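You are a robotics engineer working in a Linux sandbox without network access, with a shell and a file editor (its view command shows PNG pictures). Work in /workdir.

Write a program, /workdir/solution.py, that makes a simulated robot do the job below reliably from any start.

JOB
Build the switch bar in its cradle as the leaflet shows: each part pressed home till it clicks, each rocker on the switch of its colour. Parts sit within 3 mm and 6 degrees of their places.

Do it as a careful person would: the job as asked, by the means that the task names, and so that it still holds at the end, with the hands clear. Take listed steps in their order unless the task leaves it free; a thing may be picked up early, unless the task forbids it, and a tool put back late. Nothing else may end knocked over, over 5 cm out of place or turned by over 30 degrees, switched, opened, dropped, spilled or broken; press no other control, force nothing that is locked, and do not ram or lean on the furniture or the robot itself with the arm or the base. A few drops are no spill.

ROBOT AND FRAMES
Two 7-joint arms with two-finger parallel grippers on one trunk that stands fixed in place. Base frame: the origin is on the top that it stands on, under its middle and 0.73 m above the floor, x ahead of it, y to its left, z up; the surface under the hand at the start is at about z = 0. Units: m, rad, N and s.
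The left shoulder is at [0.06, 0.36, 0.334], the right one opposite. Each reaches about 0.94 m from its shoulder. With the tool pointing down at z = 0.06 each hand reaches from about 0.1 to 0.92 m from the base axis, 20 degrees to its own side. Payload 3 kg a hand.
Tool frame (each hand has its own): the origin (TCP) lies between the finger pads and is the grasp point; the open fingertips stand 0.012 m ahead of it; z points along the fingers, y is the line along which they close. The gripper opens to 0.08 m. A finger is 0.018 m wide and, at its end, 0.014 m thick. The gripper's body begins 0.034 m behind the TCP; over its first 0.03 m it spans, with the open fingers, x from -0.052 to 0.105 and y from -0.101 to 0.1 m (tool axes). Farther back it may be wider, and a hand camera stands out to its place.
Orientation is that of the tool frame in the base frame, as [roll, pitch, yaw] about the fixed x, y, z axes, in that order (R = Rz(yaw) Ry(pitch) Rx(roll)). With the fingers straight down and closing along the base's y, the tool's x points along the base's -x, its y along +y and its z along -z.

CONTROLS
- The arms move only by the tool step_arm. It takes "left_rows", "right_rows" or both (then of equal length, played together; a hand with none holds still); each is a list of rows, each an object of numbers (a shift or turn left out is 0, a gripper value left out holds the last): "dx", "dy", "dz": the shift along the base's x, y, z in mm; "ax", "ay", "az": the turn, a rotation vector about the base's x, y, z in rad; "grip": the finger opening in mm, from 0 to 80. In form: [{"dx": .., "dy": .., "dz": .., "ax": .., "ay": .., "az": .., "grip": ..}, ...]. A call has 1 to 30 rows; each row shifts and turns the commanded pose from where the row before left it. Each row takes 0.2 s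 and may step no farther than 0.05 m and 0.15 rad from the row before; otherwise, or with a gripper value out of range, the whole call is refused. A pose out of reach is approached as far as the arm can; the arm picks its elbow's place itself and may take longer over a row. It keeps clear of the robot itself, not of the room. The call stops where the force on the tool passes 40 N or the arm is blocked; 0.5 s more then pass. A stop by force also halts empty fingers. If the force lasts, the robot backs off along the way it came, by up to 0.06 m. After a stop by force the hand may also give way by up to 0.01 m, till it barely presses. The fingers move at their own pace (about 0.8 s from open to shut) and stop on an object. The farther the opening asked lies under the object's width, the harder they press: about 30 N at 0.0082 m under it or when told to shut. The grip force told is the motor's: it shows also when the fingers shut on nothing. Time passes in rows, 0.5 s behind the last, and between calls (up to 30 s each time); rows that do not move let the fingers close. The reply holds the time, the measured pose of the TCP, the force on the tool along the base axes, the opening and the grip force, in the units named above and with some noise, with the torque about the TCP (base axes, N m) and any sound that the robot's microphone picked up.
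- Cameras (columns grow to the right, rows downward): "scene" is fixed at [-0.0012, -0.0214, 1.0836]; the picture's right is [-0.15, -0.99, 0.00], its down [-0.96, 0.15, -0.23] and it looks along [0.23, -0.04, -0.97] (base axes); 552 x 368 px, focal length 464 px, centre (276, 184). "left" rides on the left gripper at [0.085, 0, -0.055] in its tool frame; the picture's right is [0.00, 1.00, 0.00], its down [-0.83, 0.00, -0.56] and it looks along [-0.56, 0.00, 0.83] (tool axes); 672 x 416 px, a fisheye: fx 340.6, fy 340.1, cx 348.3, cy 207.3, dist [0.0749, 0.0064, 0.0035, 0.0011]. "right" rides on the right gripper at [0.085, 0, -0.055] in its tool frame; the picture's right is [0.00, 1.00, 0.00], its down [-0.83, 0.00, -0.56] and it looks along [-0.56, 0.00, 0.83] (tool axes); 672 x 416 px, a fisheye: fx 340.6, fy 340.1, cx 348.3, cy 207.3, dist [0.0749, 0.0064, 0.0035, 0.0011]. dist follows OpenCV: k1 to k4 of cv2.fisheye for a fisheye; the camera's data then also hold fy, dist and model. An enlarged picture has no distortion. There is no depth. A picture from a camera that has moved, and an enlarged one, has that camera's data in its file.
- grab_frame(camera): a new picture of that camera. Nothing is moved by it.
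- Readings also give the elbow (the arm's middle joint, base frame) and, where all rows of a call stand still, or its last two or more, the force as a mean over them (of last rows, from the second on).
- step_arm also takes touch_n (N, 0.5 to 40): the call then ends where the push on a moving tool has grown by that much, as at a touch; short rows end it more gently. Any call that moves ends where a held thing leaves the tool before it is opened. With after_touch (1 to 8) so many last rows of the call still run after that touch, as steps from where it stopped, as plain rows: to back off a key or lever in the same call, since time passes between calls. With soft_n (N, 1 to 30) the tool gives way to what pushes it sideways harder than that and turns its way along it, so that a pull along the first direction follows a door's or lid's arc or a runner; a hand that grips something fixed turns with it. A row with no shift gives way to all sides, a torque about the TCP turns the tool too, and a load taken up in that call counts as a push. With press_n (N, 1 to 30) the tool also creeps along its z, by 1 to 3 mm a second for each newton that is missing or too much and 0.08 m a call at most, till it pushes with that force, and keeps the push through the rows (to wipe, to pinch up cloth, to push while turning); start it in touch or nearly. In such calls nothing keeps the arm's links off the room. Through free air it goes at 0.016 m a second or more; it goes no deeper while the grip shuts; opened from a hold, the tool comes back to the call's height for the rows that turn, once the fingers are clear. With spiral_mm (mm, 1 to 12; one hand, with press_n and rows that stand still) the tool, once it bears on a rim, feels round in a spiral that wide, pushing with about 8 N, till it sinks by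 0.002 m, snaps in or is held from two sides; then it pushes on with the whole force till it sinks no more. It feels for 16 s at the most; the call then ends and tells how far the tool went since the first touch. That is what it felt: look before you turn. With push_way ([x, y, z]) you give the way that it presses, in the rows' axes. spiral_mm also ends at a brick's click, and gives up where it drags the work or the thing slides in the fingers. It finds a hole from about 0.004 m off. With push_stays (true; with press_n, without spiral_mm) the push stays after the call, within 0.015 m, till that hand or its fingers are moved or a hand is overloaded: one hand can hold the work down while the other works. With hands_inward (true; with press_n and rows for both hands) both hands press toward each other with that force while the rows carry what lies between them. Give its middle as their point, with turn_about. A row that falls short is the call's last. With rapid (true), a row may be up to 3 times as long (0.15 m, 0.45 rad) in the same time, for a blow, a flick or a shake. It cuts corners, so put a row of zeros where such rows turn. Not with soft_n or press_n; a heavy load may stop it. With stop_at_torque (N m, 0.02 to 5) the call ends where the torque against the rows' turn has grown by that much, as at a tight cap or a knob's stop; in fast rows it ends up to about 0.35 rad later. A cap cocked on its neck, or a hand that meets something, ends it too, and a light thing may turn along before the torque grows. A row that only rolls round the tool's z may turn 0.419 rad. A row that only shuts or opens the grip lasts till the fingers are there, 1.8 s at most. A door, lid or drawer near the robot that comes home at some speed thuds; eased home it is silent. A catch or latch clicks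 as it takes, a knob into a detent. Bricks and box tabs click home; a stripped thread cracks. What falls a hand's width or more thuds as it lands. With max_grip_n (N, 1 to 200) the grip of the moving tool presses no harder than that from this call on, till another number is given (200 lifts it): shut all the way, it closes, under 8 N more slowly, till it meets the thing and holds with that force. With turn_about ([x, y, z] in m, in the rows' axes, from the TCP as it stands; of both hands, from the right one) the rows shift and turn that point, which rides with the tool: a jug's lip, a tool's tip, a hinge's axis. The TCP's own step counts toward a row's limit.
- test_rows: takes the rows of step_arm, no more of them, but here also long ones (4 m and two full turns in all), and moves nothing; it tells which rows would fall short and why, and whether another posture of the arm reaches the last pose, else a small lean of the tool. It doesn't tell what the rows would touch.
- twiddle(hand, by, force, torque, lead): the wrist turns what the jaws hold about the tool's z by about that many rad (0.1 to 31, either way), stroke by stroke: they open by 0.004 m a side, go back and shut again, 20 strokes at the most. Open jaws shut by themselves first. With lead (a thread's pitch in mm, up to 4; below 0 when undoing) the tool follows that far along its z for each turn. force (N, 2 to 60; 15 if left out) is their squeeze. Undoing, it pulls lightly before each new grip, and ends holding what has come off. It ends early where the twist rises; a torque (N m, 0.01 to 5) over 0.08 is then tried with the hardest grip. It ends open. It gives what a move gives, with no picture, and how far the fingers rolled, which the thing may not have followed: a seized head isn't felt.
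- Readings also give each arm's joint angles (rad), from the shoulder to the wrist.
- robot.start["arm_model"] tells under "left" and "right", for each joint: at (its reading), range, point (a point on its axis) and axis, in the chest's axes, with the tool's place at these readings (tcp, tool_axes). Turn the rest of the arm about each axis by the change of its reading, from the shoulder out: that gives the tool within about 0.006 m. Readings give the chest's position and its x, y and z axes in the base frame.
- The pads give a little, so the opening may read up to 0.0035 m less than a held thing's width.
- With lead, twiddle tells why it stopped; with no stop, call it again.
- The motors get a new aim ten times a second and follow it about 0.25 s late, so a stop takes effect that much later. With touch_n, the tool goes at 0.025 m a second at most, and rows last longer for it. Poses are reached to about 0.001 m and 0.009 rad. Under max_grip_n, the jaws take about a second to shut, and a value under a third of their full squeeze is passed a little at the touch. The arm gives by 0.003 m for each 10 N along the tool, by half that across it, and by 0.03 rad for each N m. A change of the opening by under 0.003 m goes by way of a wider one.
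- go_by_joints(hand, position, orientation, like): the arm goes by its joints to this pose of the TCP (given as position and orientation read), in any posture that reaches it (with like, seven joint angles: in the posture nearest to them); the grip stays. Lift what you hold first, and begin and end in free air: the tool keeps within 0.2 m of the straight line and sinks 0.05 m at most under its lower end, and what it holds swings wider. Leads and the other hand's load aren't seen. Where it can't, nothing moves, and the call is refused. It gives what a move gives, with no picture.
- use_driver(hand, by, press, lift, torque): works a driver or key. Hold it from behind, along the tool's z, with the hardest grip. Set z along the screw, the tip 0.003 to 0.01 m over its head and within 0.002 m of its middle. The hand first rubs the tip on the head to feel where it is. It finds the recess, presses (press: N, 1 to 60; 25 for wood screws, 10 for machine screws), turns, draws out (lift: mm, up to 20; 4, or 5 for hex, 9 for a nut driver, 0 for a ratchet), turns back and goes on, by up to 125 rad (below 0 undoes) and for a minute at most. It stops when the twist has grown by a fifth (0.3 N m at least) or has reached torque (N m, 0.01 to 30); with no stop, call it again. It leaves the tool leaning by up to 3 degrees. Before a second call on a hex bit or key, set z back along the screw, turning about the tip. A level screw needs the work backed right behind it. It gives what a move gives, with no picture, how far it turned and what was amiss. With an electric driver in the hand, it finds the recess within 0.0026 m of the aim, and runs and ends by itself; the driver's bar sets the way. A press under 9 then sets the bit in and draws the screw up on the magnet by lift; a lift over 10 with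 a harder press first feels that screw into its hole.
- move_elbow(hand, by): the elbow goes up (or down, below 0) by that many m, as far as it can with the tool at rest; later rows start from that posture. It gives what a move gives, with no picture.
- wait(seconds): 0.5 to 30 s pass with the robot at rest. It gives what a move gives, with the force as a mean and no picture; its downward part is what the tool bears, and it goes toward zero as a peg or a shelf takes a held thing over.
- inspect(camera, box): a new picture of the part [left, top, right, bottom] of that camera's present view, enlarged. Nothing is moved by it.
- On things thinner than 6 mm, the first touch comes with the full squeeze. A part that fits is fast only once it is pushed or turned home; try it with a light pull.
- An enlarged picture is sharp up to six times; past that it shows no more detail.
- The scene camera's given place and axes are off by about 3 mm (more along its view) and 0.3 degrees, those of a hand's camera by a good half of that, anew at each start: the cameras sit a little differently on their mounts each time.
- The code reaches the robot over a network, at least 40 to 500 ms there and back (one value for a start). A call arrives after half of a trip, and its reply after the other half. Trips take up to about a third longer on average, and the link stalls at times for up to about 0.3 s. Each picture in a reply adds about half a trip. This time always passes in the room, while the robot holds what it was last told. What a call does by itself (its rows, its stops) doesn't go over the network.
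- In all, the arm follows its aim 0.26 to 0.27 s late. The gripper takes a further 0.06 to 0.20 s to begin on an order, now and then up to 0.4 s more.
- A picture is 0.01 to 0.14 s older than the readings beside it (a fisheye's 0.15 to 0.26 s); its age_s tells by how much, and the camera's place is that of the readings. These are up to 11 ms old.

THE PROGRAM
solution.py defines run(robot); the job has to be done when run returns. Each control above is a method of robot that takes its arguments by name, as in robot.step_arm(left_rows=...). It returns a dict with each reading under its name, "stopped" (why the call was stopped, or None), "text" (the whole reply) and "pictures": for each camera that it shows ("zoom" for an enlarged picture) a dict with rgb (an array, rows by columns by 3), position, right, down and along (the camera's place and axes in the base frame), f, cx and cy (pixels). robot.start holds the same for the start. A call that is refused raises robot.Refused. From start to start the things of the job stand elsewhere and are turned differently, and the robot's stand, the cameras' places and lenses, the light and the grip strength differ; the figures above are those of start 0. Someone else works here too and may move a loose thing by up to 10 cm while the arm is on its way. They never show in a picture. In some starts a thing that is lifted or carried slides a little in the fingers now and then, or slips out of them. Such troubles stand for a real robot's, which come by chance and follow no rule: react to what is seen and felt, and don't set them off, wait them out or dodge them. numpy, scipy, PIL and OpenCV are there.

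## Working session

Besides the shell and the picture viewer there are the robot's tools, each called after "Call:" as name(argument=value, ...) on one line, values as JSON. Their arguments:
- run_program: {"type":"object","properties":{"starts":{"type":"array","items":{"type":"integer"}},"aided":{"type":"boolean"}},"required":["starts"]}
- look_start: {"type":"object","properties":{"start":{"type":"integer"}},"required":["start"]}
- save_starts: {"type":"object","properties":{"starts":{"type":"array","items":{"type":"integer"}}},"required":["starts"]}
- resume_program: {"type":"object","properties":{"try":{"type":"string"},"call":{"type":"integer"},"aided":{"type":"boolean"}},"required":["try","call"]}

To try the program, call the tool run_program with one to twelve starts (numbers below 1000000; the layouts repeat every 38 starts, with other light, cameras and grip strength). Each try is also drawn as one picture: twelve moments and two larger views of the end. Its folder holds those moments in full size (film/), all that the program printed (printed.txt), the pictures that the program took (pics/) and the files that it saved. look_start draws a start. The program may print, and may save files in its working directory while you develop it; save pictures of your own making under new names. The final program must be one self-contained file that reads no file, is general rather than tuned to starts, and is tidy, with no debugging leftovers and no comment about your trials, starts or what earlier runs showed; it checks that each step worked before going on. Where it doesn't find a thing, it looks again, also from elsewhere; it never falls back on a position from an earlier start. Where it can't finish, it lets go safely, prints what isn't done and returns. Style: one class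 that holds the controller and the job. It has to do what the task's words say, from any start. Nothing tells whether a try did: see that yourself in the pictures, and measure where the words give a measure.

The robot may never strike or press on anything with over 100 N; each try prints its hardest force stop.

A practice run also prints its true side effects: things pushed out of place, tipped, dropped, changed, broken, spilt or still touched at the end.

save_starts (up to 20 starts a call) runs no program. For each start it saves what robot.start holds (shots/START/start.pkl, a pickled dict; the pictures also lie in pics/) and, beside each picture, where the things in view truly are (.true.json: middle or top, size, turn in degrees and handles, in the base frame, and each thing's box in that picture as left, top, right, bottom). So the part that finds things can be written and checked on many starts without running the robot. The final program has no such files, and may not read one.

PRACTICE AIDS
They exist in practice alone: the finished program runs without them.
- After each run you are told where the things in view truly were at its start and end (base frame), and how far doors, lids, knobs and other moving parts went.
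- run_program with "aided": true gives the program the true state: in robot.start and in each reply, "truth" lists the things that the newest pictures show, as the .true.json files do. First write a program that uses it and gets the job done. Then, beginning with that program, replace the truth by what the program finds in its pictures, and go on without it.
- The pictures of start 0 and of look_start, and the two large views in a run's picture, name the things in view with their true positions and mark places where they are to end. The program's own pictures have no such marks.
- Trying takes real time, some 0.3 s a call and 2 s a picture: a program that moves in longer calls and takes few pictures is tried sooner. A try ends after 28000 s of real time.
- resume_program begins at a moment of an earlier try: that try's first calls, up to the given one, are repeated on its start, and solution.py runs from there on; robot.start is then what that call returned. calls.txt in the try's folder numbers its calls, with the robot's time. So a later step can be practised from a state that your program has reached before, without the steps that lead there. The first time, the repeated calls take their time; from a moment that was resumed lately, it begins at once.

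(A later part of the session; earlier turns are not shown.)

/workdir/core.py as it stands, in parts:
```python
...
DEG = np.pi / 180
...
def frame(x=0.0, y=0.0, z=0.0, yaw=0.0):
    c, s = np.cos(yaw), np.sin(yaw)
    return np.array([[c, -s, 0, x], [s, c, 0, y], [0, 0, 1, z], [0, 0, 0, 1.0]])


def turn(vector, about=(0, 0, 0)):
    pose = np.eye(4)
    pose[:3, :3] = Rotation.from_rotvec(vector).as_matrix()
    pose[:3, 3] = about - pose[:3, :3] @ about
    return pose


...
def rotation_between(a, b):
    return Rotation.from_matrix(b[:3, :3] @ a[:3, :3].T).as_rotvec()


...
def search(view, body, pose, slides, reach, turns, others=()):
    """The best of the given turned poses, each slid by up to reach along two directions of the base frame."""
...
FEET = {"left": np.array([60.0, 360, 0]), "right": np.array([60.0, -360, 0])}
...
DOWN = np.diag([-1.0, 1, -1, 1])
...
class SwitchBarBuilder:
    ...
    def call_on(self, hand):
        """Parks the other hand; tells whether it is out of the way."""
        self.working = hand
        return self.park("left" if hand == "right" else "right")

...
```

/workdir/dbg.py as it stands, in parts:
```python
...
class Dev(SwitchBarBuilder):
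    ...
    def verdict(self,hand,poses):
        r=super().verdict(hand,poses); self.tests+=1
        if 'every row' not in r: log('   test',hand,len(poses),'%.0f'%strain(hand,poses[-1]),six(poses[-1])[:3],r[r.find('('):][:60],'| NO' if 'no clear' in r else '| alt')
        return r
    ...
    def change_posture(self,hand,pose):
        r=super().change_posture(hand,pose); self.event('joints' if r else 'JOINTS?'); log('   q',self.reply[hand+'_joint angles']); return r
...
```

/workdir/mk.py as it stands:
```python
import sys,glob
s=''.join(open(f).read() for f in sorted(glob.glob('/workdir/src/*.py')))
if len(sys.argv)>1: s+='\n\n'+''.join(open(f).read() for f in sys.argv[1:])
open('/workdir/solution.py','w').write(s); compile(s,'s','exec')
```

Call:
run_program(starts=[36,33,19,9,18,14,4,16,17,5], aided=true)

```text
start 36: the program crashed; ended at 1700 s after 985 calls; force stops 0; side effects: sb plate is still touched; sb knob is still touched; picture: runs/032_start36/film.png
truly, at the start (base frame, m): grey back box middle [0.35, 0.13, 0.013], turned 92.0 degrees; red terminal strip middle [0.229, -0.107, 0.008], turned -79.0 degrees; blue terminal strip middle [0.349, -0.017, 0.008], turned 25.0 degrees; black grid middle [0.44, 0.2, 0.015], turned -90.0 degrees; black pilot module middle [0.072, 0.24, 0.014], turned -50.0 degrees; red switch module middle [0.229, 0.312, 0.013], turned -15.0 degrees; blue switch module middle [0.206, 0.244, 0.013], turned -8.0 degrees; grey dimmer module middle [0.153, 0.288, 0.014], turned -84.0 degrees; white outlet module middle [0.542, 0.246, 0.011], turned 12.0 degrees; white outlet module middle [0.123, 0.131, 0.011], turned -169.0 degrees; white face plate middle [0.44, -0.02, 0.015], turned -90.0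 degrees; orange lens middle [0.154, 0.028, 0.007], turned -159.0 degrees; red rocker middle [0.276, -0.185, 0.006], turned 142.0 degrees; blue rocker middle [0.073, 0.035, 0.006], turned -65.0 degrees; cream dimmer knob middle [0.367, -0.238, 0.008], turned -166.0 degrees; switch bar leaflet middle [0.594, -0.018, 0.133], turned -91.0 degrees
truly, at the end (base frame, m): grey back box middle [0.246, 0.09, 0.021], turned -90.0 degrees; red terminal strip middle [0.246, 0.13, 0.019], turned -90.0 degrees; blue terminal strip middle [0.246, 0.05, 0.019], turned 90.0 degrees; black grid middle [0.246, 0.091, 0.034], turned -90.0 degrees; black pilot module middle [0.072, 0.24, 0.014], turned -50.0 degrees; red switch module middle [0.246, 0.126, 0.042], turned -90.0 degrees; blue switch module middle [0.246, 0.102, 0.042], turned -90.0 degrees; grey dimmer module middle [0.153, 0.288, 0.014], turned -84.0 degrees; white outlet module middle [0.246, 0.031, 0.04], turned 90.0 degrees; white outlet module middle [0.246, 0.055, 0.04], turned 90.0 degrees; white face plate middle [0.246, 0.091, 0.043], turned -90.0 degrees; orange lens middle [0.199, -0.088, 0.007], turned 102.0 degrees; red rocker middle [0.246, 0.126, 0.056], turned -90.0 degrees; blue rocker middle [0.246, 0.102, 0.056], turned 91.0 degrees; cream dimmer knob middle [0.247, 0.077, 0.054], turned -76.0 degrees; frame rest middle [0.44, 0.09, 0.005], turned -90.0 degrees
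back box:slid7 back box:slid4 pilot:noplan pilot:FAIL dimmer:noplan dimmer:FAIL second outlet:reloc second outlet:slid-1 second outlet:spiral face plate:slid0 lens:nothome lens:slid-1 lens:nothome lens:slid-1 lens:nothome lens:slid-1 lens:nothome lens:slid-1 lens:nothome lens:slid-1 lens:nothome lens:slid-1 lens:nothome lens:slid-1 lens:nothome lens:slid-1 lens:nothome lens:slid-1 lens:nothome lens:slid-1 lens:nothome lens:slid-1 lens:nothome lens:slid-1 lens:nothome lens:slid-1 lens:nothome lens:slid-1 lens:nothome lens:slid0 lens:nothome lens:FAIL blue rocker:reloc
time

start 33: the program ran to its end; ended at 808 s after 391 calls; force stops 0; side effects: none; picture: runs/032_start33/film.png
truly, at the start (base frame, m): grey back box middle [0.102, -0.179, 0.013], turned 161.0 degrees; red terminal strip middle [0.22, -0.003, 0.008], turned -94.0 degrees; blue terminal strip middle [0.349, 0.008, 0.008], turned -99.0 degrees; black grid middle [0.485, 0.037, 0.015], turned -92.0 degrees; black pilot module middle [0.212, 0.074, 0.014], turned -128.0 degrees; red switch module middle [0.412, 0.017, 0.013], turned 16.0 degrees; blue switch module middle [0.275, 0.141, 0.013], turned -173.0 degrees; grey dimmer module middle [0.33, 0.1, 0.014], turned 33.0 degrees; white outlet module middle [0.396, 0.139, 0.011], turned -32.0 degrees; white outlet module middle [0.513, 0.239, 0.011], turned 22.0 degrees; white face plate middle [0.479, -0.183, 0.015], turned -92.0 degrees; orange lens middle [0.376, -0.369, 0.007], turned -111.0 degrees; red rocker middle [0.379, -0.098, 0.006], turned 10.0 degrees; blue rocker middle [0.309, -0.372, 0.006], turned 94.0 degrees; cream dimmer knob middle [0.259, -0.213, 0.008], turned -42.0 degrees; switch bar leaflet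 middle [0.642, -0.035, 0.133], turned -90.0 degrees
truly, at the end (base frame, m): grey back box middle [0.294, -0.059, 0.021], turned -90.0 degrees; blue terminal strip middle [0.294, -0.099, 0.019], turned -90.0 degrees; black grid middle [0.294, -0.059, 0.034], turned -90.0 degrees; black pilot module middle [0.294, 0.001, 0.043], turned -90.0 degrees; red switch module middle [0.295, -0.023, 0.042], turned -90.0 degrees; blue switch module middle [0.295, -0.047, 0.042], turned 90.0 degrees; grey dimmer module middle [0.295, -0.071, 0.043], turned -90.0 degrees; white outlet module middle [0.295, -0.095, 0.04], turned -90.0 degrees; white outlet module middle [0.295, -0.119, 0.04], turned -90.0 degrees; white face plate middle [0.294, -0.059, 0.043], turned -90.0 degrees; orange lens middle [0.294, 0.001, 0.057], turned 39.0 degrees; red rocker middle [0.295, -0.024, 0.056], turned -90.0 degrees; blue rocker middle [0.295, -0.047, 0.056], turned 90.0 degrees; cream dimmer knob middle [0.295, -0.071, 0.058], turned -41.0 degrees; yellow bulb middle [0.435, 0.56, 0.041], turned -90.0 degrees; wooden lamp base middle [0.305, 0.52, 0.017], turned -90.0 degrees
The switch bar is built.
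back box:reloc back box:joints blue strip:reloc blue strip:miss blue strip:reloc blue strip:slid-1 red switch:gone face plate:joints

start 19: the program ran to its end; ended at 709 s after 386 calls; force stops 0; side effects: none; picture: runs/032_start19/film.png
truly, at the start (base frame, m): grey back box middle [0.397, -0.13, 0.013], turned -101.0 degrees; red terminal strip middle [0.176, -0.049, 0.008], turned 177.0 degrees; blue terminal strip middle [0.393, -0.373, 0.008], turned 106.0 degrees; black grid middle [0.499, -0.039, 0.015], turned -92.0 degrees; black pilot module middle [0.156, 0.023, 0.014], turned -13.0 degrees; red switch module middle [0.183, -0.195, 0.013], turned 36.0 degrees; blue switch module middle [0.583, 0.157, 0.013], turned 36.0 degrees; grey dimmer module middle [0.457, 0.124, 0.014], turned -35.0 degrees; white outlet module middle [0.33, 0.088, 0.011], turned 58.0 degrees; white outlet module middle [0.375, 0.032, 0.011], turned -138.0 degrees; white face plate middle [0.491, -0.259, 0.015], turned -92.0 degrees; orange lens middle [0.238, -0.136, 0.007], turned 95.0 degrees; red rocker middle [0.203, 0.018, 0.006], turned 4.0 degrees; blue rocker middle [0.318, -0.41, 0.006], turned -112.0 degrees; frame rest middle [0.495, -0.149, 0.005], turned -92.0 degrees; switch bar leaflet middle [0.647, -0.096, 0.133], turned -90.0 degrees
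truly, at the end (base frame, m): grey back box middle [0.295, -0.11, 0.021], turned -90.0 degrees; red terminal strip middle [0.295, -0.07, 0.019], turned 90.0 degrees; blue terminal strip middle [0.295, -0.15, 0.019], turned -90.0 degrees; black grid middle [0.295, -0.11, 0.034], turned -90.0 degrees; black pilot module middle [0.295, -0.05, 0.043], turned -90.0 degrees; red switch module middle [0.295, -0.074, 0.042], turned 90.0 degrees; blue switch module middle [0.296, -0.098, 0.042], turned 90.0 degrees; grey dimmer module middle [0.295, -0.122, 0.043], turned -90.0 degrees; white outlet module middle [0.295, -0.17, 0.04], turned 90.0 degrees; white outlet module middle [0.295, -0.146, 0.04], turned -90.0 degrees; white face plate middle [0.295, -0.11, 0.043], turned -90.0 degrees; orange lens middle [0.295, -0.05, 0.057], turned 4.0 degrees; red rocker middle [0.295, -0.074, 0.056], turned 90.0 degrees; blue rocker middle [0.296, -0.098, 0.056], turned -90.0 degrees; cream dimmer knob middle [0.295, -0.122, 0.058], turned -174.0 degrees; yellow bulb middle [0.435, 0.51, 0.041], turned -90.0 degrees
The switch bar is built.
blue switch:reloc lens:badgrip knob:reloc

start 9: the program ran to its end; ended at 833 s after 378 calls; force stops 0; side effects: none; picture: runs/032_start9/film.png
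truly, at the start (base frame, m): grey back box middle [0.401, -0.187, 0.013], turned -89.0 degrees; red terminal strip middle [0.127, -0.094, 0.008], turned -131.0 degrees; blue terminal strip middle [0.173, -0.199, 0.008], turned 133.0 degrees; black grid middle [0.49, 0.0, 0.015], turned -90.0 degrees; black pilot module middle [0.402, 0.007, 0.014], turned 59.0 degrees; red switch module middle [0.111, 0.006, 0.013], turned -49.0 degrees; blue switch module middle [0.47, 0.123, 0.013], turned 55.0 degrees; grey dimmer module middle [0.464, 0.233, 0.014], turned -155.0 degrees; white outlet module middle [0.387, 0.144, 0.011], turned 54.0 degrees; white outlet module middle [0.393, -0.06, 0.011], turned -42.0 degrees; white face plate middle [0.49, -0.22, 0.015], turned -90.0 degrees; orange lens middle [0.204, -0.34, 0.007], turned 71.0 degrees; red rocker middle [0.329, -0.322, 0.006], turned 139.0 degrees; blue rocker middle [0.191, -0.053, 0.006], turned 100.0 degrees; cream dimmer knob middle [0.473, -0.413, 0.008], turned 85.0 degrees; switch bar leaflet middle [0.644, -0.089, 0.133], turned -89.0 degrees
truly, at the end (base frame, m): grey back box middle [0.295, -0.11, 0.021], turned -90.0 degrees; black grid middle [0.295, -0.11, 0.034], turned -90.0 degrees; black pilot module middle [0.295, -0.05, 0.043], turned 90.0 degrees; red switch module middle [0.295, -0.074, 0.042], turned -90.0 degrees; blue switch module middle [0.295, -0.098, 0.042], turned 90.0 degrees; grey dimmer module middle [0.295, -0.122, 0.043], turned 90.0 degrees; white outlet module middle [0.295, -0.17, 0.04], turned 90.0 degrees; white outlet module middle [0.295, -0.146, 0.04], turned -90.0 degrees; white face plate middle [0.295, -0.11, 0.043], turned -90.0 degrees; orange lens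 middle [0.295, -0.05, 0.057], turned 146.0 degrees; red rocker middle [0.295, -0.074, 0.056], turned 90.0 degrees; blue rocker middle [0.295, -0.098, 0.056], turned 90.0 degrees; cream dimmer knob middle [0.295, -0.122, 0.058], turned 174.0 degrees; yellow bulb middle [0.435, 0.51, 0.041], turned -90.0 degrees; bulb stand middle [0.435, 0.57, 0.01], turned -90.0 degrees; wooden lamp base middle [0.305, 0.47, 0.017], turned -90.0 degrees
The switch bar is built.
blue strip:reloc red switch:gone lens:reach blue rocker:reloc

start 18: the program ran to its end; ended at 1286 s after 917 calls; force stops 0; side effects: none; picture: runs/032_start18/film.png
truly, at the start (base frame, m): grey back box middle [0.178, 0.039, 0.013], turned -85.0 degrees; red terminal strip middle [0.171, -0.308, 0.008], turned -100.0 degrees; blue terminal strip middle [0.228, -0.489, 0.008], turned -121.0 degrees; black grid middle [0.482, -0.07, 0.015], turned -90.0 degrees; black pilot module middle [0.41, -0.059, 0.014], turned 124.0 degrees; red switch module middle [0.29, -0.03, 0.013], turned -37.0 degrees; blue switch module middle [0.163, -0.14, 0.013], turned 69.0 degrees; grey dimmer module middle [0.208, -0.2, 0.014], turned 169.0 degrees; white outlet module middle [0.399, 0.036, 0.011], turned -71.0 degrees; white outlet module middle [0.487, 0.135, 0.011], turned -37.0 degrees; white face plate middle [0.483, -0.29, 0.015], turned -90.0 degrees; orange lens middle [0.382, -0.117, 0.007], turned 97.0 degrees; red rocker middle [0.392, -0.269, 0.006], turned 79.0 degrees; blue rocker middle [0.509, -0.437, 0.006], turned 62.0 degrees; cream dimmer knob middle [0.367, -0.346, 0.008], turned -122.0 degrees; switch bar leaflet middle [0.644, -0.207, 0.133], turned -89.0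 degrees
truly, at the end (base frame, m): grey back box middle [0.296, -0.21, 0.021], turned -90.0 degrees; black grid middle [0.296, -0.21, 0.034], turned -90.0 degrees; black pilot module middle [0.296, -0.15, 0.043], turned 90.0 degrees; red switch module middle [0.296, -0.174, 0.042], turned -90.0 degrees; blue switch module middle [0.296, -0.198, 0.042], turned 90.0 degrees; grey dimmer module middle [0.296, -0.223, 0.043], turned 90.0 degrees; white outlet module middle [0.296, -0.27, 0.04], turned -90.0 degrees; white outlet module middle [0.296, -0.246, 0.04], turned -90.0 degrees; white face plate middle [0.296, -0.21, 0.043], turned -90.0 degrees; orange lens middle [0.296, -0.151, 0.057], turned 112.0 degrees; red rocker middle [0.296, -0.175, 0.056], turned -90.0 degrees; blue rocker middle [0.296, -0.198, 0.056], turned -90.0 degrees; cream dimmer knob middle [0.296, -0.223, 0.058], turned 16.0 degrees; cream holder foot middle [0.335, 0.615, 0.012], turned -90.0 degrees; yellow bulb middle [0.435, 0.41, 0.041], turned -90.0 degrees; bulb stand middle [0.435, 0.47, 0.01], turned -90.0 degrees
The switch bar is built.
:joints :joints back box:joints red strip:reloc red strip:reach red strip:joints blue strip:joints blue strip:joints blue strip:reloc blue strip:joints blue strip:joints blue strip:JOINTS? blue strip:JOINTS? blue strip:joints blue strip:joints blue strip:reloc blue strip:joints blue strip:joints blue strip:JOINTS? blue strip:JOINTS? blue strip:joints blue strip:joints blue strip:JOINTS? blue strip:JOINTS? blue strip:JOINTS? blue strip:JOINTS? blue strip:JOINTS? blue strip:JOINTS? blue strip:JOINTS? blue strip:JOINTS? blue strip:JOINTS? blue strip:JOINTS? blue strip:JOINTS? blue strip:JOINTS? b

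start 14: the program ran to its end; ended at 1027 s after 660 calls; force stops 0; side effects: none; picture: runs/032_start14/film.png
truly, at the start (base frame, m): grey back box middle [0.398, -0.108, 0.013], turned -82.0 degrees; red terminal strip middle [0.413, -0.309, 0.008], turned -147.0 degrees; blue terminal strip middle [0.471, -0.452, 0.008], turned -165.0 degrees; black grid middle [0.49, 0.0, 0.015], turned -90.0 degrees; black pilot module middle [0.435, 0.113, 0.014], turned 2.0 degrees; red switch module middle [0.208, -0.122, 0.013], turned -48.0 degrees; blue switch module middle [0.236, 0.103, 0.013], turned 116.0 degrees; grey dimmer module middle [0.204, -0.051, 0.014], turned -161.0 degrees; white outlet module middle [0.315, 0.065, 0.011], turned -31.0 degrees; white outlet module middle [0.396, 0.028, 0.011], turned -55.0 degrees; white face plate middle [0.49, -0.22, 0.015], turned -90.0 degrees; orange lens middle [0.355, -0.246, 0.007], turned -34.0 degrees; red rocker middle [0.131, -0.104, 0.006], turned -169.0 degrees; blue rocker middle [0.19, -0.37, 0.006], turned 17.0 degrees; cream dimmer knob middle [0.282, -0.266, 0.008], turned -98.0 degrees; switch bar leaflet middle [0.635, -0.101, 0.133], turned -90.0 degrees
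truly, at the end (base frame, m): grey back box middle [0.296, -0.11, 0.021], turned -90.0 degrees; black grid middle [0.296, -0.11, 0.034], turned -90.0 degrees; black pilot module middle [0.296, -0.05, 0.043], turned -90.0 degrees; red switch module middle [0.296, -0.074, 0.042], turned -90.0 degrees; blue switch module middle [0.296, -0.098, 0.042], turned 90.0 degrees; grey dimmer module middle [0.296, -0.122, 0.043], turned -90.0 degrees; white outlet module middle [0.296, -0.146, 0.04], turned -90.0 degrees; white outlet module middle [0.296, -0.17, 0.04], turned -91.0 degrees; white face plate middle [0.296, -0.11, 0.043], turned -90.0 degrees; orange lens middle [0.296, -0.05, 0.057], turned 56.0 degrees; red rocker middle [0.296, -0.074, 0.056], turned -90.0 degrees; blue rocker middle [0.19, -0.369, 0.006], turned 17.0 degrees; cream dimmer knob middle [0.296, -0.122, 0.058], turned -53.0 degrees; yellow bulb middle [0.435, 0.51, 0.041], turned -90.0 degrees; bulb stand middle [0.435, 0.57, 0.01], turned -90.0 degrees; wooden lamp base middle [0.305, 0.47, 0.017], turned -90.0 degrees
Not fitted: blue rocker
blue strip:slid4 pilot:slid3 red switch:gone red switch:joints red switch:reloc red switch:joints blue rocker:reloc blue rocker:reach blue rocker:reach blue rocker:miss blue rocker:reloc blue rocker:miss blue rocker:reloc blue rocker:joints blue rocker:JOINTS? blue rocker:reloc blue rocker:joints blue rocker:JOINTS? blue rocker:reloc blue rocker:joints blue rocker:JOINTS? blue rocker:reloc blue rocker:joints blue rocker:JOINTS? blue rocker:reloc blue rocker:joints blue rocker:JOINTS? blue rocker:reloc blue rocker:joints blue rocker:JOINTS? blue rocker:noplan blue rocker:FAIL

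start 4: the program ran to its end; ended at 793 s after 421 calls; force stops 0; side effects: none; picture: runs/032_start4/film.png
truly, at the start (base frame, m): grey back box middle [0.394, -0.08, 0.013], turned 95.0 degrees; red terminal strip middle [0.125, -0.215, 0.008], turned -65.0 degrees; blue terminal strip middle [0.417, -0.237, 0.008], turned -46.0 degrees; black grid middle [0.49, 0.1, 0.015], turned -90.0 degrees; black pilot module middle [0.206, 0.113, 0.014], turned -35.0 degrees; red switch module middle [0.261, 0.206, 0.013], turned 96.0 degrees; blue switch module middle [0.119, 0.155, 0.013], turned 28.0 degrees; grey dimmer module middle [0.317, 0.235, 0.014], turned -4.0 degrees; white outlet module middle [0.391, 0.226, 0.011], turned -7.0 degrees; white outlet module middle [0.21, -0.176, 0.011], turned -51.0 degrees; white face plate middle [0.49, -0.12, 0.015], turned -90.0 degrees; orange lens middle [0.185, 0.032, 0.007], turned -42.0 degrees; red rocker middle [0.329, -0.183, 0.006], turned -20.0 degrees; blue rocker middle [0.331, -0.261, 0.006], turned -30.0 degrees; cream dimmer knob middle [0.194, -0.257, 0.008], turned -25.0 degrees; switch bar leaflet middle [0.636, -0.01, 0.133], turned -90.0 degrees
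truly, at the end (base frame, m): grey back box middle [0.296, -0.009, 0.021], turned -90.0 degrees; blue terminal strip middle [0.296, -0.049, 0.019], turned -90.0 degrees; black grid middle [0.296, -0.009, 0.034], turned -90.0 degrees; black pilot module middle [0.296, 0.05, 0.043], turned -90.0 degrees; red switch module middle [0.296, 0.027, 0.042], turned 90.0 degrees; blue switch module middle [0.296, 0.003, 0.042], turned -90.0 degrees; grey dimmer module middle [0.296, -0.022, 0.043], turned -90.0 degrees; white outlet module middle [0.296, -0.045, 0.04], turned -90.0 degrees; white outlet module middle [0.296, -0.07, 0.04], turned -91.0 degrees; white face plate middle [0.296, -0.009, 0.043], turned -91.0 degrees; orange lens middle [0.296, 0.05, 0.057], turned 33.0 degrees; red rocker middle [0.296, 0.026, 0.056], turned -90.0 degrees; blue rocker middle [0.296, 0.003, 0.056], turned -91.0 degrees; cream dimmer knob middle [0.296, -0.022, 0.058], turned 20.0 degrees; yellow bulb middle [0.435, 0.61, 0.041], turned -90.0 degrees; wooden lamp base middle [0.305, 0.57, 0.017], turned -90.0 degrees
The switch bar is built.
red strip:reach red strip:reloc pilot:joints first outlet:DROP(t5 d164 left125 z77) first outlet:tilt180 first outlet:roll

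start 16: the program ran to its end; ended at 645 s after 353 calls; force stops 0; side effects: none; picture: runs/032_start16/film.png
truly, at the start (base frame, m): grey back box middle [0.345, -0.069, 0.013], turned -96.0 degrees; red terminal strip middle [0.131, 0.028, 0.008], turned 25.0 degrees; blue terminal strip middle [0.301, -0.328, 0.008], turned -146.0 degrees; black grid middle [0.44, 0.05, 0.015], turned -90.0 degrees; black pilot module middle [0.112, 0.204, 0.014], turned -135.0 degrees; red switch module middle [0.258, 0.111, 0.013], turned -84.0 degrees; blue switch module middle [0.348, 0.109, 0.013], turned 3.0 degrees; grey dimmer module middle [0.139, -0.028, 0.014], turned -97.0 degrees; white outlet module middle [0.094, 0.089, 0.011], turned 106.0 degrees; white outlet module middle [0.425, 0.195, 0.011], turned 130.0 degrees; white face plate middle [0.44, -0.17, 0.015], turned -90.0 degrees; orange lens middle [0.292, -0.44, 0.007], turned 179.0 degrees; red rocker middle [0.147, -0.11, 0.006], turned 69.0 degrees; blue rocker middle [0.054, -0.146, 0.006], turned -124.0 degrees; cream dimmer knob middle [0.272, 0.156, 0.008], turned 154.0 degrees; switch bar leaflet middle [0.589, -0.068, 0.133], turned -90.0 degrees
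truly, at the end (base frame, m): grey back box middle [0.246, -0.06, 0.021], turned -90.0 degrees; black grid middle [0.246, -0.06, 0.034], turned -90.0 degrees; black pilot module middle [0.246, 0.0, 0.043], turned 90.0 degrees; red switch module middle [0.246, -0.024, 0.042], turned -90.0 degrees; blue switch module middle [0.246, -0.048, 0.042], turned -91.0 degrees; grey dimmer module middle [0.246, -0.072, 0.043], turned -90.0 degrees; white outlet module middle [0.246, -0.12, 0.04], turned 90.0 degrees; white outlet module middle [0.246, -0.096, 0.04], turned 90.0 degrees; white face plate middle [0.246, -0.06, 0.043], turned 90.0 degrees; orange lens middle [0.246, 0.0, 0.057], turned -151.0 degrees; red rocker middle [0.246, -0.024, 0.056], turned 90.0 degrees; blue rocker middle [0.246, -0.048, 0.056], turned -90.0 degrees; cream dimmer knob middle [0.246, -0.072, 0.058], turned 154.0 degrees; yellow bulb middle [0.385, 0.56, 0.041], turned -90.0 degrees; bulb stand middle [0.385, 0.62, 0.01], turned -90.0 degrees; wooden lamp base middle [0.255, 0.52, 0.017], turned -90.0 degrees
The switch bar is built.
pilot:reloc

start 17: the program ran to its end; ended at 791 s after 357 calls; force stops 0; side effects: none; picture: runs/032_start17/film.png
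truly, at the start (base frame, m): grey back box middle [0.399, -0.149, 0.013], turned -91.0 degrees; red terminal strip middle [0.324, -0.33, 0.008], turned 73.0 degrees; blue terminal strip middle [0.185, -0.055, 0.008], turned -65.0 degrees; black grid middle [0.485, -0.023, 0.015], turned -92.0 degrees; black pilot module middle [0.513, 0.205, 0.014], turned 111.0 degrees; red switch module middle [0.223, 0.028, 0.013], turned -10.0 degrees; blue switch module middle [0.156, -0.144, 0.013], turned 151.0 degrees; grey dimmer module middle [0.133, 0.159, 0.014], turned 115.0 degrees; white outlet module middle [0.404, 0.111, 0.011], turned 68.0 degrees; white outlet module middle [0.305, 0.107, 0.011], turned 56.0 degrees; white face plate middle [0.479, -0.243, 0.015], turned -92.0 degrees; orange lens middle [0.287, -0.422, 0.007], turned -32.0 degrees; red rocker middle [0.212, -0.327, 0.006], turned -60.0 degrees; blue rocker middle [0.444, -0.455, 0.006], turned -125.0 degrees; cream dimmer knob middle [0.175, -0.201, 0.008], turned -78.0 degrees; switch bar leaflet middle [0.645, -0.096, 0.133], turned -89.0 degrees
truly, at the end (base frame, m): grey back box middle [0.296, -0.11, 0.021], turned -90.0 degrees; red terminal strip middle [0.295, -0.07, 0.019], turned 90.0 degrees; black grid middle [0.296, -0.11, 0.034], turned -90.0 degrees; black pilot module middle [0.296, -0.05, 0.043], turned 90.0 degrees; red switch module middle [0.296, -0.074, 0.042], turned 90.0 degrees; blue switch module middle [0.296, -0.098, 0.042], turned 90.0 degrees; grey dimmer module middle [0.296, -0.122, 0.043], turned 91.0 degrees; white outlet module middle [0.296, -0.17, 0.04], turned 90.0 degrees; white outlet module middle [0.296, -0.146, 0.04], turned 90.0 degrees;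 white face plate middle [0.296, -0.11, 0.043], turned -90.0 degrees; orange lens middle [0.296, -0.05, 0.057], turned -62.0 degrees; red rocker middle [0.296, -0.074, 0.056], turned -90.0 degrees; blue rocker middle [0.296, -0.098, 0.056], turned 90.0 degrees; cream dimmer knob middle [0.296, -0.122, 0.058], turned -33.0 degrees; yellow bulb middle [0.435, 0.51, 0.041], turned -90.0 degrees; bulb stand middle [0.435, 0.57, 0.01], turned -90.0 degrees
The switch bar is built.
red switch:slid3 blue switch:slid4 dimmer:joints dimmer:JOINTS? red rocker:reloc red rocker:reach knob:joints

start 5: the program ran to its end; ended at 613 s after 342 calls; force stops 0; side effects: none; picture: runs/032_start5/film.png
truly, at the start (base frame, m): grey back box middle [0.405, -0.052, 0.013], turned 98.0 degrees; red terminal strip middle [0.279, -0.318, 0.008], turned 9.0 degrees; blue terminal strip middle [0.306, -0.194, 0.008], turned -116.0 degrees; black grid middle [0.492, 0.085, 0.015], turned -90.0 degrees; black pilot module middle [0.252, 0.241, 0.014], turned 136.0 degrees; red switch module middle [0.33, 0.157, 0.013], turned 154.0 degrees; blue switch module middle [0.447, 0.224, 0.013], turned -108.0 degrees; grey dimmer module middle [0.383, 0.075, 0.014], turned 22.0 degrees; white outlet module middle [0.505, 0.238, 0.011], turned 118.0 degrees; white outlet module middle [0.201, 0.147, 0.011], turned -19.0 degrees; white face plate middle [0.493, -0.135, 0.015], turned -90.0 degrees; orange lens middle [0.221, -0.274, 0.007], turned 169.0 degrees; red rocker middle [0.342, -0.271, 0.006], turned 37.0 degrees; blue rocker middle [0.433, -0.254, 0.006], turned 169.0 degrees; switch bar leaflet middle [0.641, -0.008, 0.133], turned -91.0 degrees;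 clear fuse guard middle [0.48, 0.47, 0.011], turned -90.0 degrees
truly, at the end (base frame, m): grey back box middle [0.295, -0.01, 0.021], turned -90.0 degrees; black grid middle [0.295, -0.01, 0.034], turned -90.0 degrees; black pilot module middle [0.294, 0.05, 0.043], turned 89.0 degrees; red switch module middle [0.295, 0.026, 0.042], turned 90.0 degrees; blue switch module middle [0.295, 0.002, 0.042], turned -90.0 degrees; grey dimmer module middle [0.294, -0.022, 0.043], turned -90.0 degrees; white outlet module middle [0.294, -0.07, 0.04], turned 90.0 degrees; white outlet module middle [0.295, -0.046, 0.04], turned -90.0 degrees; white face plate middle [0.295, -0.01, 0.043], turned -90.0 degrees; orange lens middle [0.294, 0.05, 0.057], turned -131.0 degrees; red rocker middle [0.295, 0.026, 0.056], turned 90.0 degrees; blue rocker middle [0.295, 0.002, 0.056], turned -90.0 degrees; cream dimmer knob middle [0.294, -0.022, 0.058], turned 175.0 degrees; yellow bulb middle [0.435, 0.61, 0.041], turned -90.0 degrees; wooden lamp base middle [0.305, 0.57, 0.017], turned -90.0 degrees; nightlight middle [0.268, -0.629, 0.01], turned -93.0 degrees
The switch bar is built.
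red strip:reach pilot:joints
```

```bash
cd /workdir; awk '/== first outlet/,/== second outlet/' runs/032_start4/log.txt | cut -c1-190; echo; awk '/== blue rocker/,/== knob/' runs/032_start14/log.txt | cut -c1-190 | grep -v "^   test" | head -50; grep -c "test" runs/032_start14/log.txt
```

```text
== first outlet t 411.5
 plan t=411.5 right seats=True cost 0 strain 0 pitch 0 roll 0 w36 open 48 at [390.1 225.4   0. ] tests 0 cpu 0
 hover v50 True [-0.6 -1.   0.   0.   0.  -0.3]
 take True w 35.4 [ 0.1  0.5  0.6  0.1 -0.1  0.2]
 grip v51 [-0.6 -0.1 -0.6 -0.1  0.1  0. ] bias [-0.6  0.  -0.1 -0.1  2.5  0. ] agree 0.88
   ! 428.4 ['stopped in row 14 (right hand): the held thing left the tool; the commanded pose is now the measured one']
  ## EVENT DROP(t5 d164 left125 z77)
 examine v56 [427.9 127.7  10.6] 0.54 [428.8 127.2  10.4] tilt 180
  ## EVENT tilt180
 find v56 True [346.2  68.5  76.6] [ 428.8  127.2   21.   -30.5 -177.4    0. ]
   truth {'name': 'white outlet module', 'centre': [0.429, 0.127, 0.011], 'size': [0.022, 0.036, 0.021], 'yaw': 160.0, 'tilt': 180, 'foot_top_z': [0.0, 0.021]}
   truth {'name': 'white outlet module', 'centre': [0.21, -0.176, 0.011], 'size': [0.022, 0.036, 0.021], 'yaw': -51.0, 'tilt': 0, 'foot_top_z': [0.0, 0.021]}
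 plan t=458.5 left seats=False cost 16 strain 0 pitch -26 roll 71 w22 open 34 at [428.8 127.2  21. ] tests 0 cpu 1
  ## EVENT roll
   elbow 487 -> 607 (614) 3s [-0.241, 0.363, 0.714, 2.571, 0.731, 0.328, -2.182]
 hover v57 True [ 0.1 -0.1  0.  -0.   0.   0.1]
 take True w 21.5 [-0.7 -0.5  1.8 -0.3  0.1 -0.3]
   elbow 592 -> 638 (640) 2s [-0.398, -0.63, -0.291, 2.576, -0.187, 1.185, 0.133]
   elbow 512 -> 587 (590) 2s [0.834, 0.452, 0.421, 2.128, -0.017, 0.654, -1.908]
 examine v62 [202.8 180.8  10.6] 0.89 [204.  180.7  10.6] tilt 0
 find v62 True [173.8 178.7  65.2] [204.  180.7   0.   -0.   -0.  -90. ]
   truth {'name': 'white outlet module', 'centre': [0.204, 0.181, 0.011], 'size': [0.022, 0.036, 0.021], 'yaw': -90.0, 'tilt': 0, 'foot_top_z': [0.0, 0.021]}
 plan t=544.9 right seats=True cost 0 strain 0 pitch 0 roll 0 w36 open 48 at [204.  180.7   0. ] tests 0 cpu 0
 hover v63 True [0.3 0.2 0.  0.  0.  0.2]
 take True w 35.4 [ 0.2  1.6  0.4  0.2  0.1 -0.1]
 grip v64 [-0.3 -0.  -0.4 -0.2 -0.1 -0. ] bias [-0.6  0.  -0.1  0.1  2.3 -0. ] agree 0.90
 slid v65 [ 0.4  0.  -0.1 -0.  -0.4  0.1] w 35.4
    {'touch_n': 5} 7 True [-0.7  0.2 14.9  0.1 -0.   0. ] F [-0.1, -0.3, 0.4] 
   ! 591.7 ['heard: snap']
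    {'touch_n': 16} 20 False [ 0.4 -0.1  0.2  0.1  0.1  0.1] F [-0.8, -1.3, 1.0] click
    {'press_n': 13} 4 True [0.4 0.  0.1 0.1 0.1 0.1] F [-2.8, -3.9, 12.0] click
 home True
 bar v66 [-0.74, 0.46, -0.17] 0.78
== second outlet t 598.3

== blue rocker t 709.1
 plan t=709.1 left seats=False cost 41 strain 21 pitch -26 roll 0 w28 open 46 at [ 189.8 -369.7    0. ] tests 1 cpu 5
  ## EVENT reloc
 hover v74 True [-0.9 -0.   0.   0.   0.   1.5]
   ! 722.8 ["left hand out of reach, approached as far as the arm can: row 3 (row 3: the arm would meet the robot's body; short by 0.005 m and 0.017 rad)"]
  ## EVENT reach
   ! 724.7 ["left hand out of reach, approached as far as the arm can: row 5 (row 5: the arm would meet the robot's body; short by 0.01 m and 0.0 rad)"]
  ## EVENT reach
 take False w 46.0 [-22.3   0.7 -46.6   0.1   0.1   1. ]
  ## EVENT miss
 plan t=724.7 left seats=False cost 56 strain 25 pitch -26 roll 0 w28 open 55 at [ 189. -370.    0.] tests 1 cpu 5
  ## EVENT reloc
 hover v75 True [ 0.1 -0.2  0.   0.   0.  -2. ]
 take False w 54.7 [-19.9   0.1 -40.1  -0.1  -0.1  -0.1]
  ## EVENT miss
 plan t=760.4 right seats=False cost 73 strain 32 pitch -26 roll 0 w28 open 55 at [ 189.2 -370.2    0. ] tests 6 cpu 6
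  ## EVENT reloc
  ## EVENT joints
   q [-0.075, -0.456, -0.003, 2.513, 0.0, 1.089, -2.786]
  ## EVENT JOINTS?
   q [-0.075, -0.456, -0.003, 2.513, 0.0, 1.089, -2.786]
 plan t=779.6 left seats=False cost 87 strain 26 pitch -26 roll 0 w28 open 55 at [ 189.2 -370.2    0. ] tests 10 cpu 4
  ## EVENT reloc
  ## EVENT joints
   q [0.798, -0.457, 0.003, 2.515, 0.0, 1.087, -1.977]
  ## EVENT JOINTS?
   q [0.798, -0.457, 0.003, 2.515, 0.0, 1.087, -1.977]
 plan t=802.3 left seats=False cost 86 strain 22 pitch -26 roll 0 w28 open 46 at [ 189.2 -370.2    0. ] tests 9 cpu 6
  ## EVENT reloc
  ## EVENT joints
   q [0.777, -0.456, 0.024, 2.515, 0.01, 1.086, -1.726]
  ## EVENT JOINTS?
   q [0.777, -0.456, 0.024, 2.515, 0.01, 1.086, -1.726]
 plan t=824.3 right seats=False cost 109 strain 32 pitch -26 roll 0 w28 open 55 at [ 189.2 -370.2    0. ] tests 35 cpu 7
  ## EVENT reloc
  ## EVENT joints
   q [-0.068, -0.457, -0.01, 2.515, -0.005, 1.087, -2.784]
  ## EVENT JOINTS?
   q [-0.068, -0.457, -0.01, 2.515, -0.005, 1.087, -2.784]
 plan t=858.7 left seats=False cost 123 strain 26 pitch -26 roll 0 w28 open 55 at [ 189.2 -370.2    0. ] tests 59 cpu 9
  ## EVENT reloc
  ## EVENT joints
   q [0.813, -0.461, -0.012, 2.519, -0.009, 1.082, -1.97]
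  ## EVENT JOINTS?
   q [0.813, -0.461, -0.012, 2.519, -0.009, 1.082, -1.97]
 plan t=904.5 left seats=False cost 122 strain 22 pitch -26 roll 0 w28 open 46 at [ 189.2 -370.2    0. ] tests 56 cpu 8
  ## EVENT reloc
  ## EVENT joints
   q [0.785, -0.459, 0.016, 2.517, 0.003, 1.084, -1.721]
  ## EVENT JOINTS?
290
```

```bash
cd /workdir; awk '/== red strip/,/== grid/' runs/032_start18/log.txt | cut -c1-170 | awk '/^   test/{n++; if(n>3) next} !/^   test/{n=0} {print}' | head -90
```

```text
== red strip t 166.4
   test left 1 55 [ 174.8 -283.7   18.1] (row 1: the arm would meet the robot's body; short by 0.019  | NO
   test left 1 59 [ 174.8 -283.7   19. ] (row 1: the arm would meet the robot's body; short by 0.009  | NO
   test left 1 66 [ 174.8 -283.7   19. ] (row 1: the arm would meet the robot's body; short by 0.029  | NO
 plan t=181.9 left seats=False cost 110 strain 37 pitch -26 roll 0 w9 open 26 at [ 170.7 -307.7   -0. ] tests 58 cpu 6
  ## EVENT reloc
 hover v19 True [ 0.2 -0.3  0.   0.   0.  -0.2]
 take True w 8.3 [-0.5  0.  -0.7  0.1  0.2  0.1]
   ! 245.2 ['left hand out of reach, approached as far as the arm can: row 1']
  ## EVENT reach
   elbow 498 -> 565 (640) 2s [-2.845, 0.941, 2.325, 2.529, -0.642, 1.408, 0.557]
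   elbow 624 -> 643 (649) 2s [0.438, -0.56, 0.372, 2.562, 0.517, 1.527, 0.585]
  ## EVENT joints
   q [0.803, -0.459, -0.002, 2.517, -0.003, 1.086, -2.779]
 examine v24 [169.7 -31.4   7.5] 0.88 [170.3 -31.3   7.5] tilt 0
 find v24 True [190.7 -17.   76.8] [170.3 -31.3   0.    0.    0.   30.9]
   truth {'name': 'red terminal strip', 'centre': [0.17, -0.031, 0.008], 'size': [0.064, 0.009, 0.015], 'yaw': -149.0, 'tilt': 0, 'foot_top_z': [0.0, 0.015]}
 plan t=284.5 left seats=True cost 0 strain 0 pitch 0 roll 0 w9 open 21 at [170.3 -31.3   0. ] tests 0 cpu 0
 hover v25 True [-0.2 -0.1 -0.   0.   0.  -0.1]
 take True w 8.3 [ 0.3 -0.6  0.4 -0.2 -0.1  0. ]
 grip v26 [-0.7 -0.  -0.4  0.2  0.1 -0.2] bias [ 1.   0.  -0.7  0.   0.4 -0.1] agree 0.91
 slid v27 [-0.1 -0.   0.1  0.1 -0.3  0.2] w 8.3
    {'touch_n': 5} 5 True [ 0.1 -0.5 16.1  0.   0.3 -0.4] F [0.1, -0.3, 0.1] 
   ! 337.1 ['heard: snap']
    {'touch_n': 10} 20 False [-0.3 -0.1 -0.3  0.   0.3 -0.4] F [-0.3, 0.3, 0.5] click
    {'press_n': 13} 4 True [-0.7 -0.1 -0.4  0.   0.4 -0.4] F [-2.3, 2.5, 14.0] click
 home True
 bar v28 [0.18, 0.15, -0.29] 0.80
== blue strip t 344.9
   elbow 610 -> 643 (640) 2s [-0.536, -0.611, -0.169, 2.578, -0.103, 1.175, 0.072]
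 plan t=355.1 right seats=True cost 14 strain 9 pitch 0 roll 0 w9 open 21 at [ 228.7 -488.8    0. ] tests 1 cpu 1
   test right 10 9 [ 228.7 -488.8   17. ] (row 7: joint 2, 4 at its end (1 is at the shoulder); short  | alt
  ## EVENT joints
   q [-0.609, -0.459, -0.04, 2.517, -0.021, 1.086, -1.682]
   test right 10 9 [ 228.7 -488.8   17. ] (row 7: joint 4 at its end (1 is at the shoulder); short by  | alt
  ## EVENT joints
   q [-2.238, -0.302, 1.356, 2.84, -2.445, -0.466, 0.564]
   test right 4 9 [ 228.7 -488.8   17. ] (row 3: the arm would meet the robot's body; short by 0.014  | alt
 plan t=364.1 right seats=False cost 20 strain 5 pitch -8 roll 0 w64 open 76 at [ 228.7 -488.8    0. ] tests 0 cpu 3
  ## EVENT reloc
   test right 8 5 [ 228.7 -488.8   18.1] (row 8: joint 1, 6 at its end (1 is at the shoulder); short  | alt
   test right 1 9 [ 228.6 -488.7  340. ] (row 1: joint 5, 6 at its end (1 is at the shoulder); short  | alt
   test right 1 1028 [ 228.6 -488.7  250. ] (row 1: joint 5, 6 at its end (1 is at the shoulder); short  | NO
  ## EVENT joints
   q [-0.597, -0.459, -0.052, 2.517, -0.023, 1.08, -2.766]
   test right 10 5 [ 228.7 -488.8   18.1] (row 7: the arm would meet the robot's body; short by 0.005  | alt
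  ## EVENT joints
   q [-1.805, 0.265, 1.312, 2.71, 2.658, -0.557, 0.478]
 hover v29 True [-0.2  0.5  0.   0.   0.  -0.5]
 take True w 63.4 [-0.   0.3 -0.3 -0.  -0.1  0. ]
   test right 14 1 [170.  -30.   18.1] (row 10: joint 5, 7 at its end (1 is at the shoulder); short | alt
   test right 1 4 [ 228.2 -488.9  340. ] (row 1: joint 5, 6 at its end (1 is at the shoulder); short  | alt
   test right 1 14 [ 228.2 -488.9  250. ] (row 1: joint 5, 6 at its end (1 is at the shoulder); short  | alt
  ## EVENT JOINTS?
   q [-1.726, 0.298, 1.246, 2.719, 2.587, -0.541, 0.569]
   test right 1 4 [ 228.1 -489.   340. ] (row 1: joint 5, 6 at its end (1 is at the shoulder); short  | alt
   test right 1 14 [ 228.1 -489.   250. ] (row 1: joint 5, 6 at its end (1 is at the shoulder); short  | alt
   test right 1 1026 [ 228.1 -489.   170. ] (row 1: joint 5, 6 at its end (1 is at the shoulder); short  | NO
  ## EVENT JOINTS?
   q [-1.726, 0.298, 1.246, 2.719, 2.587, -0.541, 0.569]
 plan t=412.0 right seats=True cost 21 strain 9 pitch 0 roll 0 w9 open 21 at [ 228.  -488.7    0. ] tests 0 cpu 2
   test right 14 9 [ 228.  -488.7   17. ] (row 6: joint 5, 7 at its end (1 is at the shoulder); short  | alt
   test right 1 4 [ 228.4 -488.7  340. ] (row 1: joint 5, 6 at its end (1 is at the shoulder); short  | alt
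   test right 1 14 [ 228.4 -488.7  250. ] (row 1: joint 5, 6 at its end (1 is at the shoulder); short  | alt
  ## EVENT joints
   q [-0.649, -0.463, -0.005, 2.52, -0.003, 1.079, 1.215]
   test right 10 9 [ 228.  -488.7   17. ] (row 7: joint 4 at its end (1 is at the shoulder); short by  | alt
  ## EVENT joints
   q [0.92, -0.286, -1.346, 2.84, 2.464, -0.461, -0.829]
   test right 4 9 [ 228.  -488.7   17. ] (row 4: joint 3 at its end (1 is at the shoulder); short by  | alt
 plan t=426.7 right seats=False cost 28 strain 5 pitch -8 roll 0 w64 open 76 at [ 228.  -488.7    0. ] tests 0 cpu 7
  ## EVENT reloc
   test right 14 5 [ 228.  -488.7   18.1] (row 10: joint 6, 7 at its end (1 is at the shoulder); short | alt
   test right 1 12 [ 227.4 -488.3  340. ] (row 1: the arm would meet the robot's body; short by 0.214  | alt
   test right 1 1032 [ 227.4 -488.3  250. ] (row 1: the arm would meet the robot's body; short by 0.124  | NO
  ## EVENT joints
   q [-0.606, -0.456, -0.045, 2.515, -0.023, 1.086, -2.772]
   test right 10 5 [ 228.  -488.7   18.1] (row 7: the arm would meet the robot's body; short by 0.007  | alt
  ## EVENT joints
   q [-1.808, 0.26, 1.319, 2.714, 2.663, -0.555, 0.485]
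 hover v30 True [ 0.3  0.4  0.   0.   0.  -0. ]
 take True w 63.1 [ 0.6 -0.6  0.6 -0.1 -0.1  0.1]
   test right 14 1 [170.  -30.   18.1] (row 10: joint 5, 7 at its end (1 is at the shoulder); short | alt
   test right 1 4 [ 228.2 -488.3  340. ] (row 1: joint 5, 6 at its end (1 is at the shoulder); short  | alt
   test right 1 15 [ 228.2 -488.3  250. ] (row 1: joint 5, 6 at its end (1 is at the shoulder); short  | alt
  ## EVENT JOINTS?
   q [-1.74, 0.304, 1.265, 2.721, 2.585, -0.543, 0.578]
   test right 1 4 [ 228.1 -488.2  340. ] (row 1: joint 5, 6 at its end (1 is at the shoulder); short  | alt
   test right 1 15 [ 228.1 -488.2  250. ] (row 1: joint 5, 6 at its end (1 is at the shoulder); short  | alt
   test right 1 1026 [ 228.1 -488.2  170. ] (row 1: joint 5, 6 at its end (1 is at the shoulder); short  | NO
```

```bash
cd /workdir; cat e3.py | head -40; cat > e4.py <<'E'
import re
def run(robot):
    j=Dev(robot); j.limit=1e9; j.clutter[:]=0; out=[]
    for hand,foot,bs in (('right','left',(-84,-38,0)),('left','right',(-4,25)),('left','left',(-84,-38)),('right','right',(-4,-38))):
        j.call_on(hand)
        for b in bs:
            u=np.array([np.cos(b*DEG),np.sin(b*DEG),0])
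            for p in (-35,-26,-15,0,36,45,55):
                row=[]
                first=True
                for psi in range(-60,61,20):
                    def P(r,z): return frame(*(FEET[foot]+u*r+z*Z),(b+psi)*DEG+(np.pi if p<=0 else 0))@turn(Y*p*DEG)@DOWN
                    if first or hand==foot:
                        first=False
                        T=frame(*(FEET[foot]+u*330+300*Z),b*DEG+(np.pi if p<=0 else 0)+(psi*DEG if hand==foot else 0))@DOWN
                        if np.linalg.norm(rotation_between(T,j.tool[hand]))>.6 or np.linalg.norm((T-j.tool[hand])[:3,3])>30:
                            if T[0,3]<250: T[0,3]=300
                            j.change_posture(hand,T)
                    r=j.verdict(hand,[P(230,100),P(230,22)]+[P(r,22) for r in range(200,79,-5)])
                    m=re.search(r'row (\d+): ([^;]*);',r)
                    k=int(m.group(1)) if m else 99
                    row.append('%3d%s'%(205-5*(k-3),'b' if 'body' in m.group(2) else 'j') if m and k>3 else ' -- ')
                    out.append((hand,foot,b,p,psi,r))
                print(hand[0],foot[0],b,'%3d'%p,*row)
    pickle.dump(out,open('o.pkl','wb'))
E
python mk.py dbg.py e4.py
```

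```text
def run(robot):
    j=Dev(robot); j.limit=1e9; rng=np.random.default_rng()
    j.clutter[:]=40; j.clutter[540+120:]=270; j.clutter[450+120:,300+700:]=270
    np.set_printoptions(precision=2)
    for h in FEET:
        j.call_on(h); s=1 if h=='left' else -1
        for k in range(45):
            while True:
                T=frame(rng.uniform(100,480),s*rng.uniform(-150,450),70,rng.uniform(-np.pi,np.pi))@turn(Y*DEG*rng.choice([0,0,0,0,-16,16,-26,26,45]))@DOWN
                if k%2: T=frame(320+rng.normal()*20,rng.normal()*40,70,rng.choice([1,-1])*np.pi/2+rng.normal()*.2)@DOWN
                c,q=easiest_posture(h,T)
                if c<8 and overlap(j.headroom(),hand_points(60),T)<10: break
            poses=way(h,j.aim[h],T,hand_points(60),j.headroom())
            txt=robot.test_rows(**{h+'_rows':j.rows_through(h,thinned(poses),np.inf)})['text']; ok='every row' in txt; t0=j.t
            if ok: r=j.travel(h,T)
            else:
                try:
                    U=frame(z=60)@T; j.note(robot.go_by_joints(hand=h,position=(U[:3,3]/1000).tolist(),orientation=Rotation.from_matrix(U[:3,:3]).as_euler('xyz').tolist(),like=q.tolist())); j.aim[h]=j.tool[h]; r='J'
                except robot.Refused as e: r=str(e)[:80]
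            log(h[0],r,'c%.0f'%c,arm_terms(h,T)[[0,3,4,5]],np.array(j.reply[h+'_joint angles']),q,'elb %.0f'%(j.reply[h+'_elbow'][2]*1000),'%.0fs'%(j.t-t0),'' if ok else txt[txt.find('('):][:70])
```

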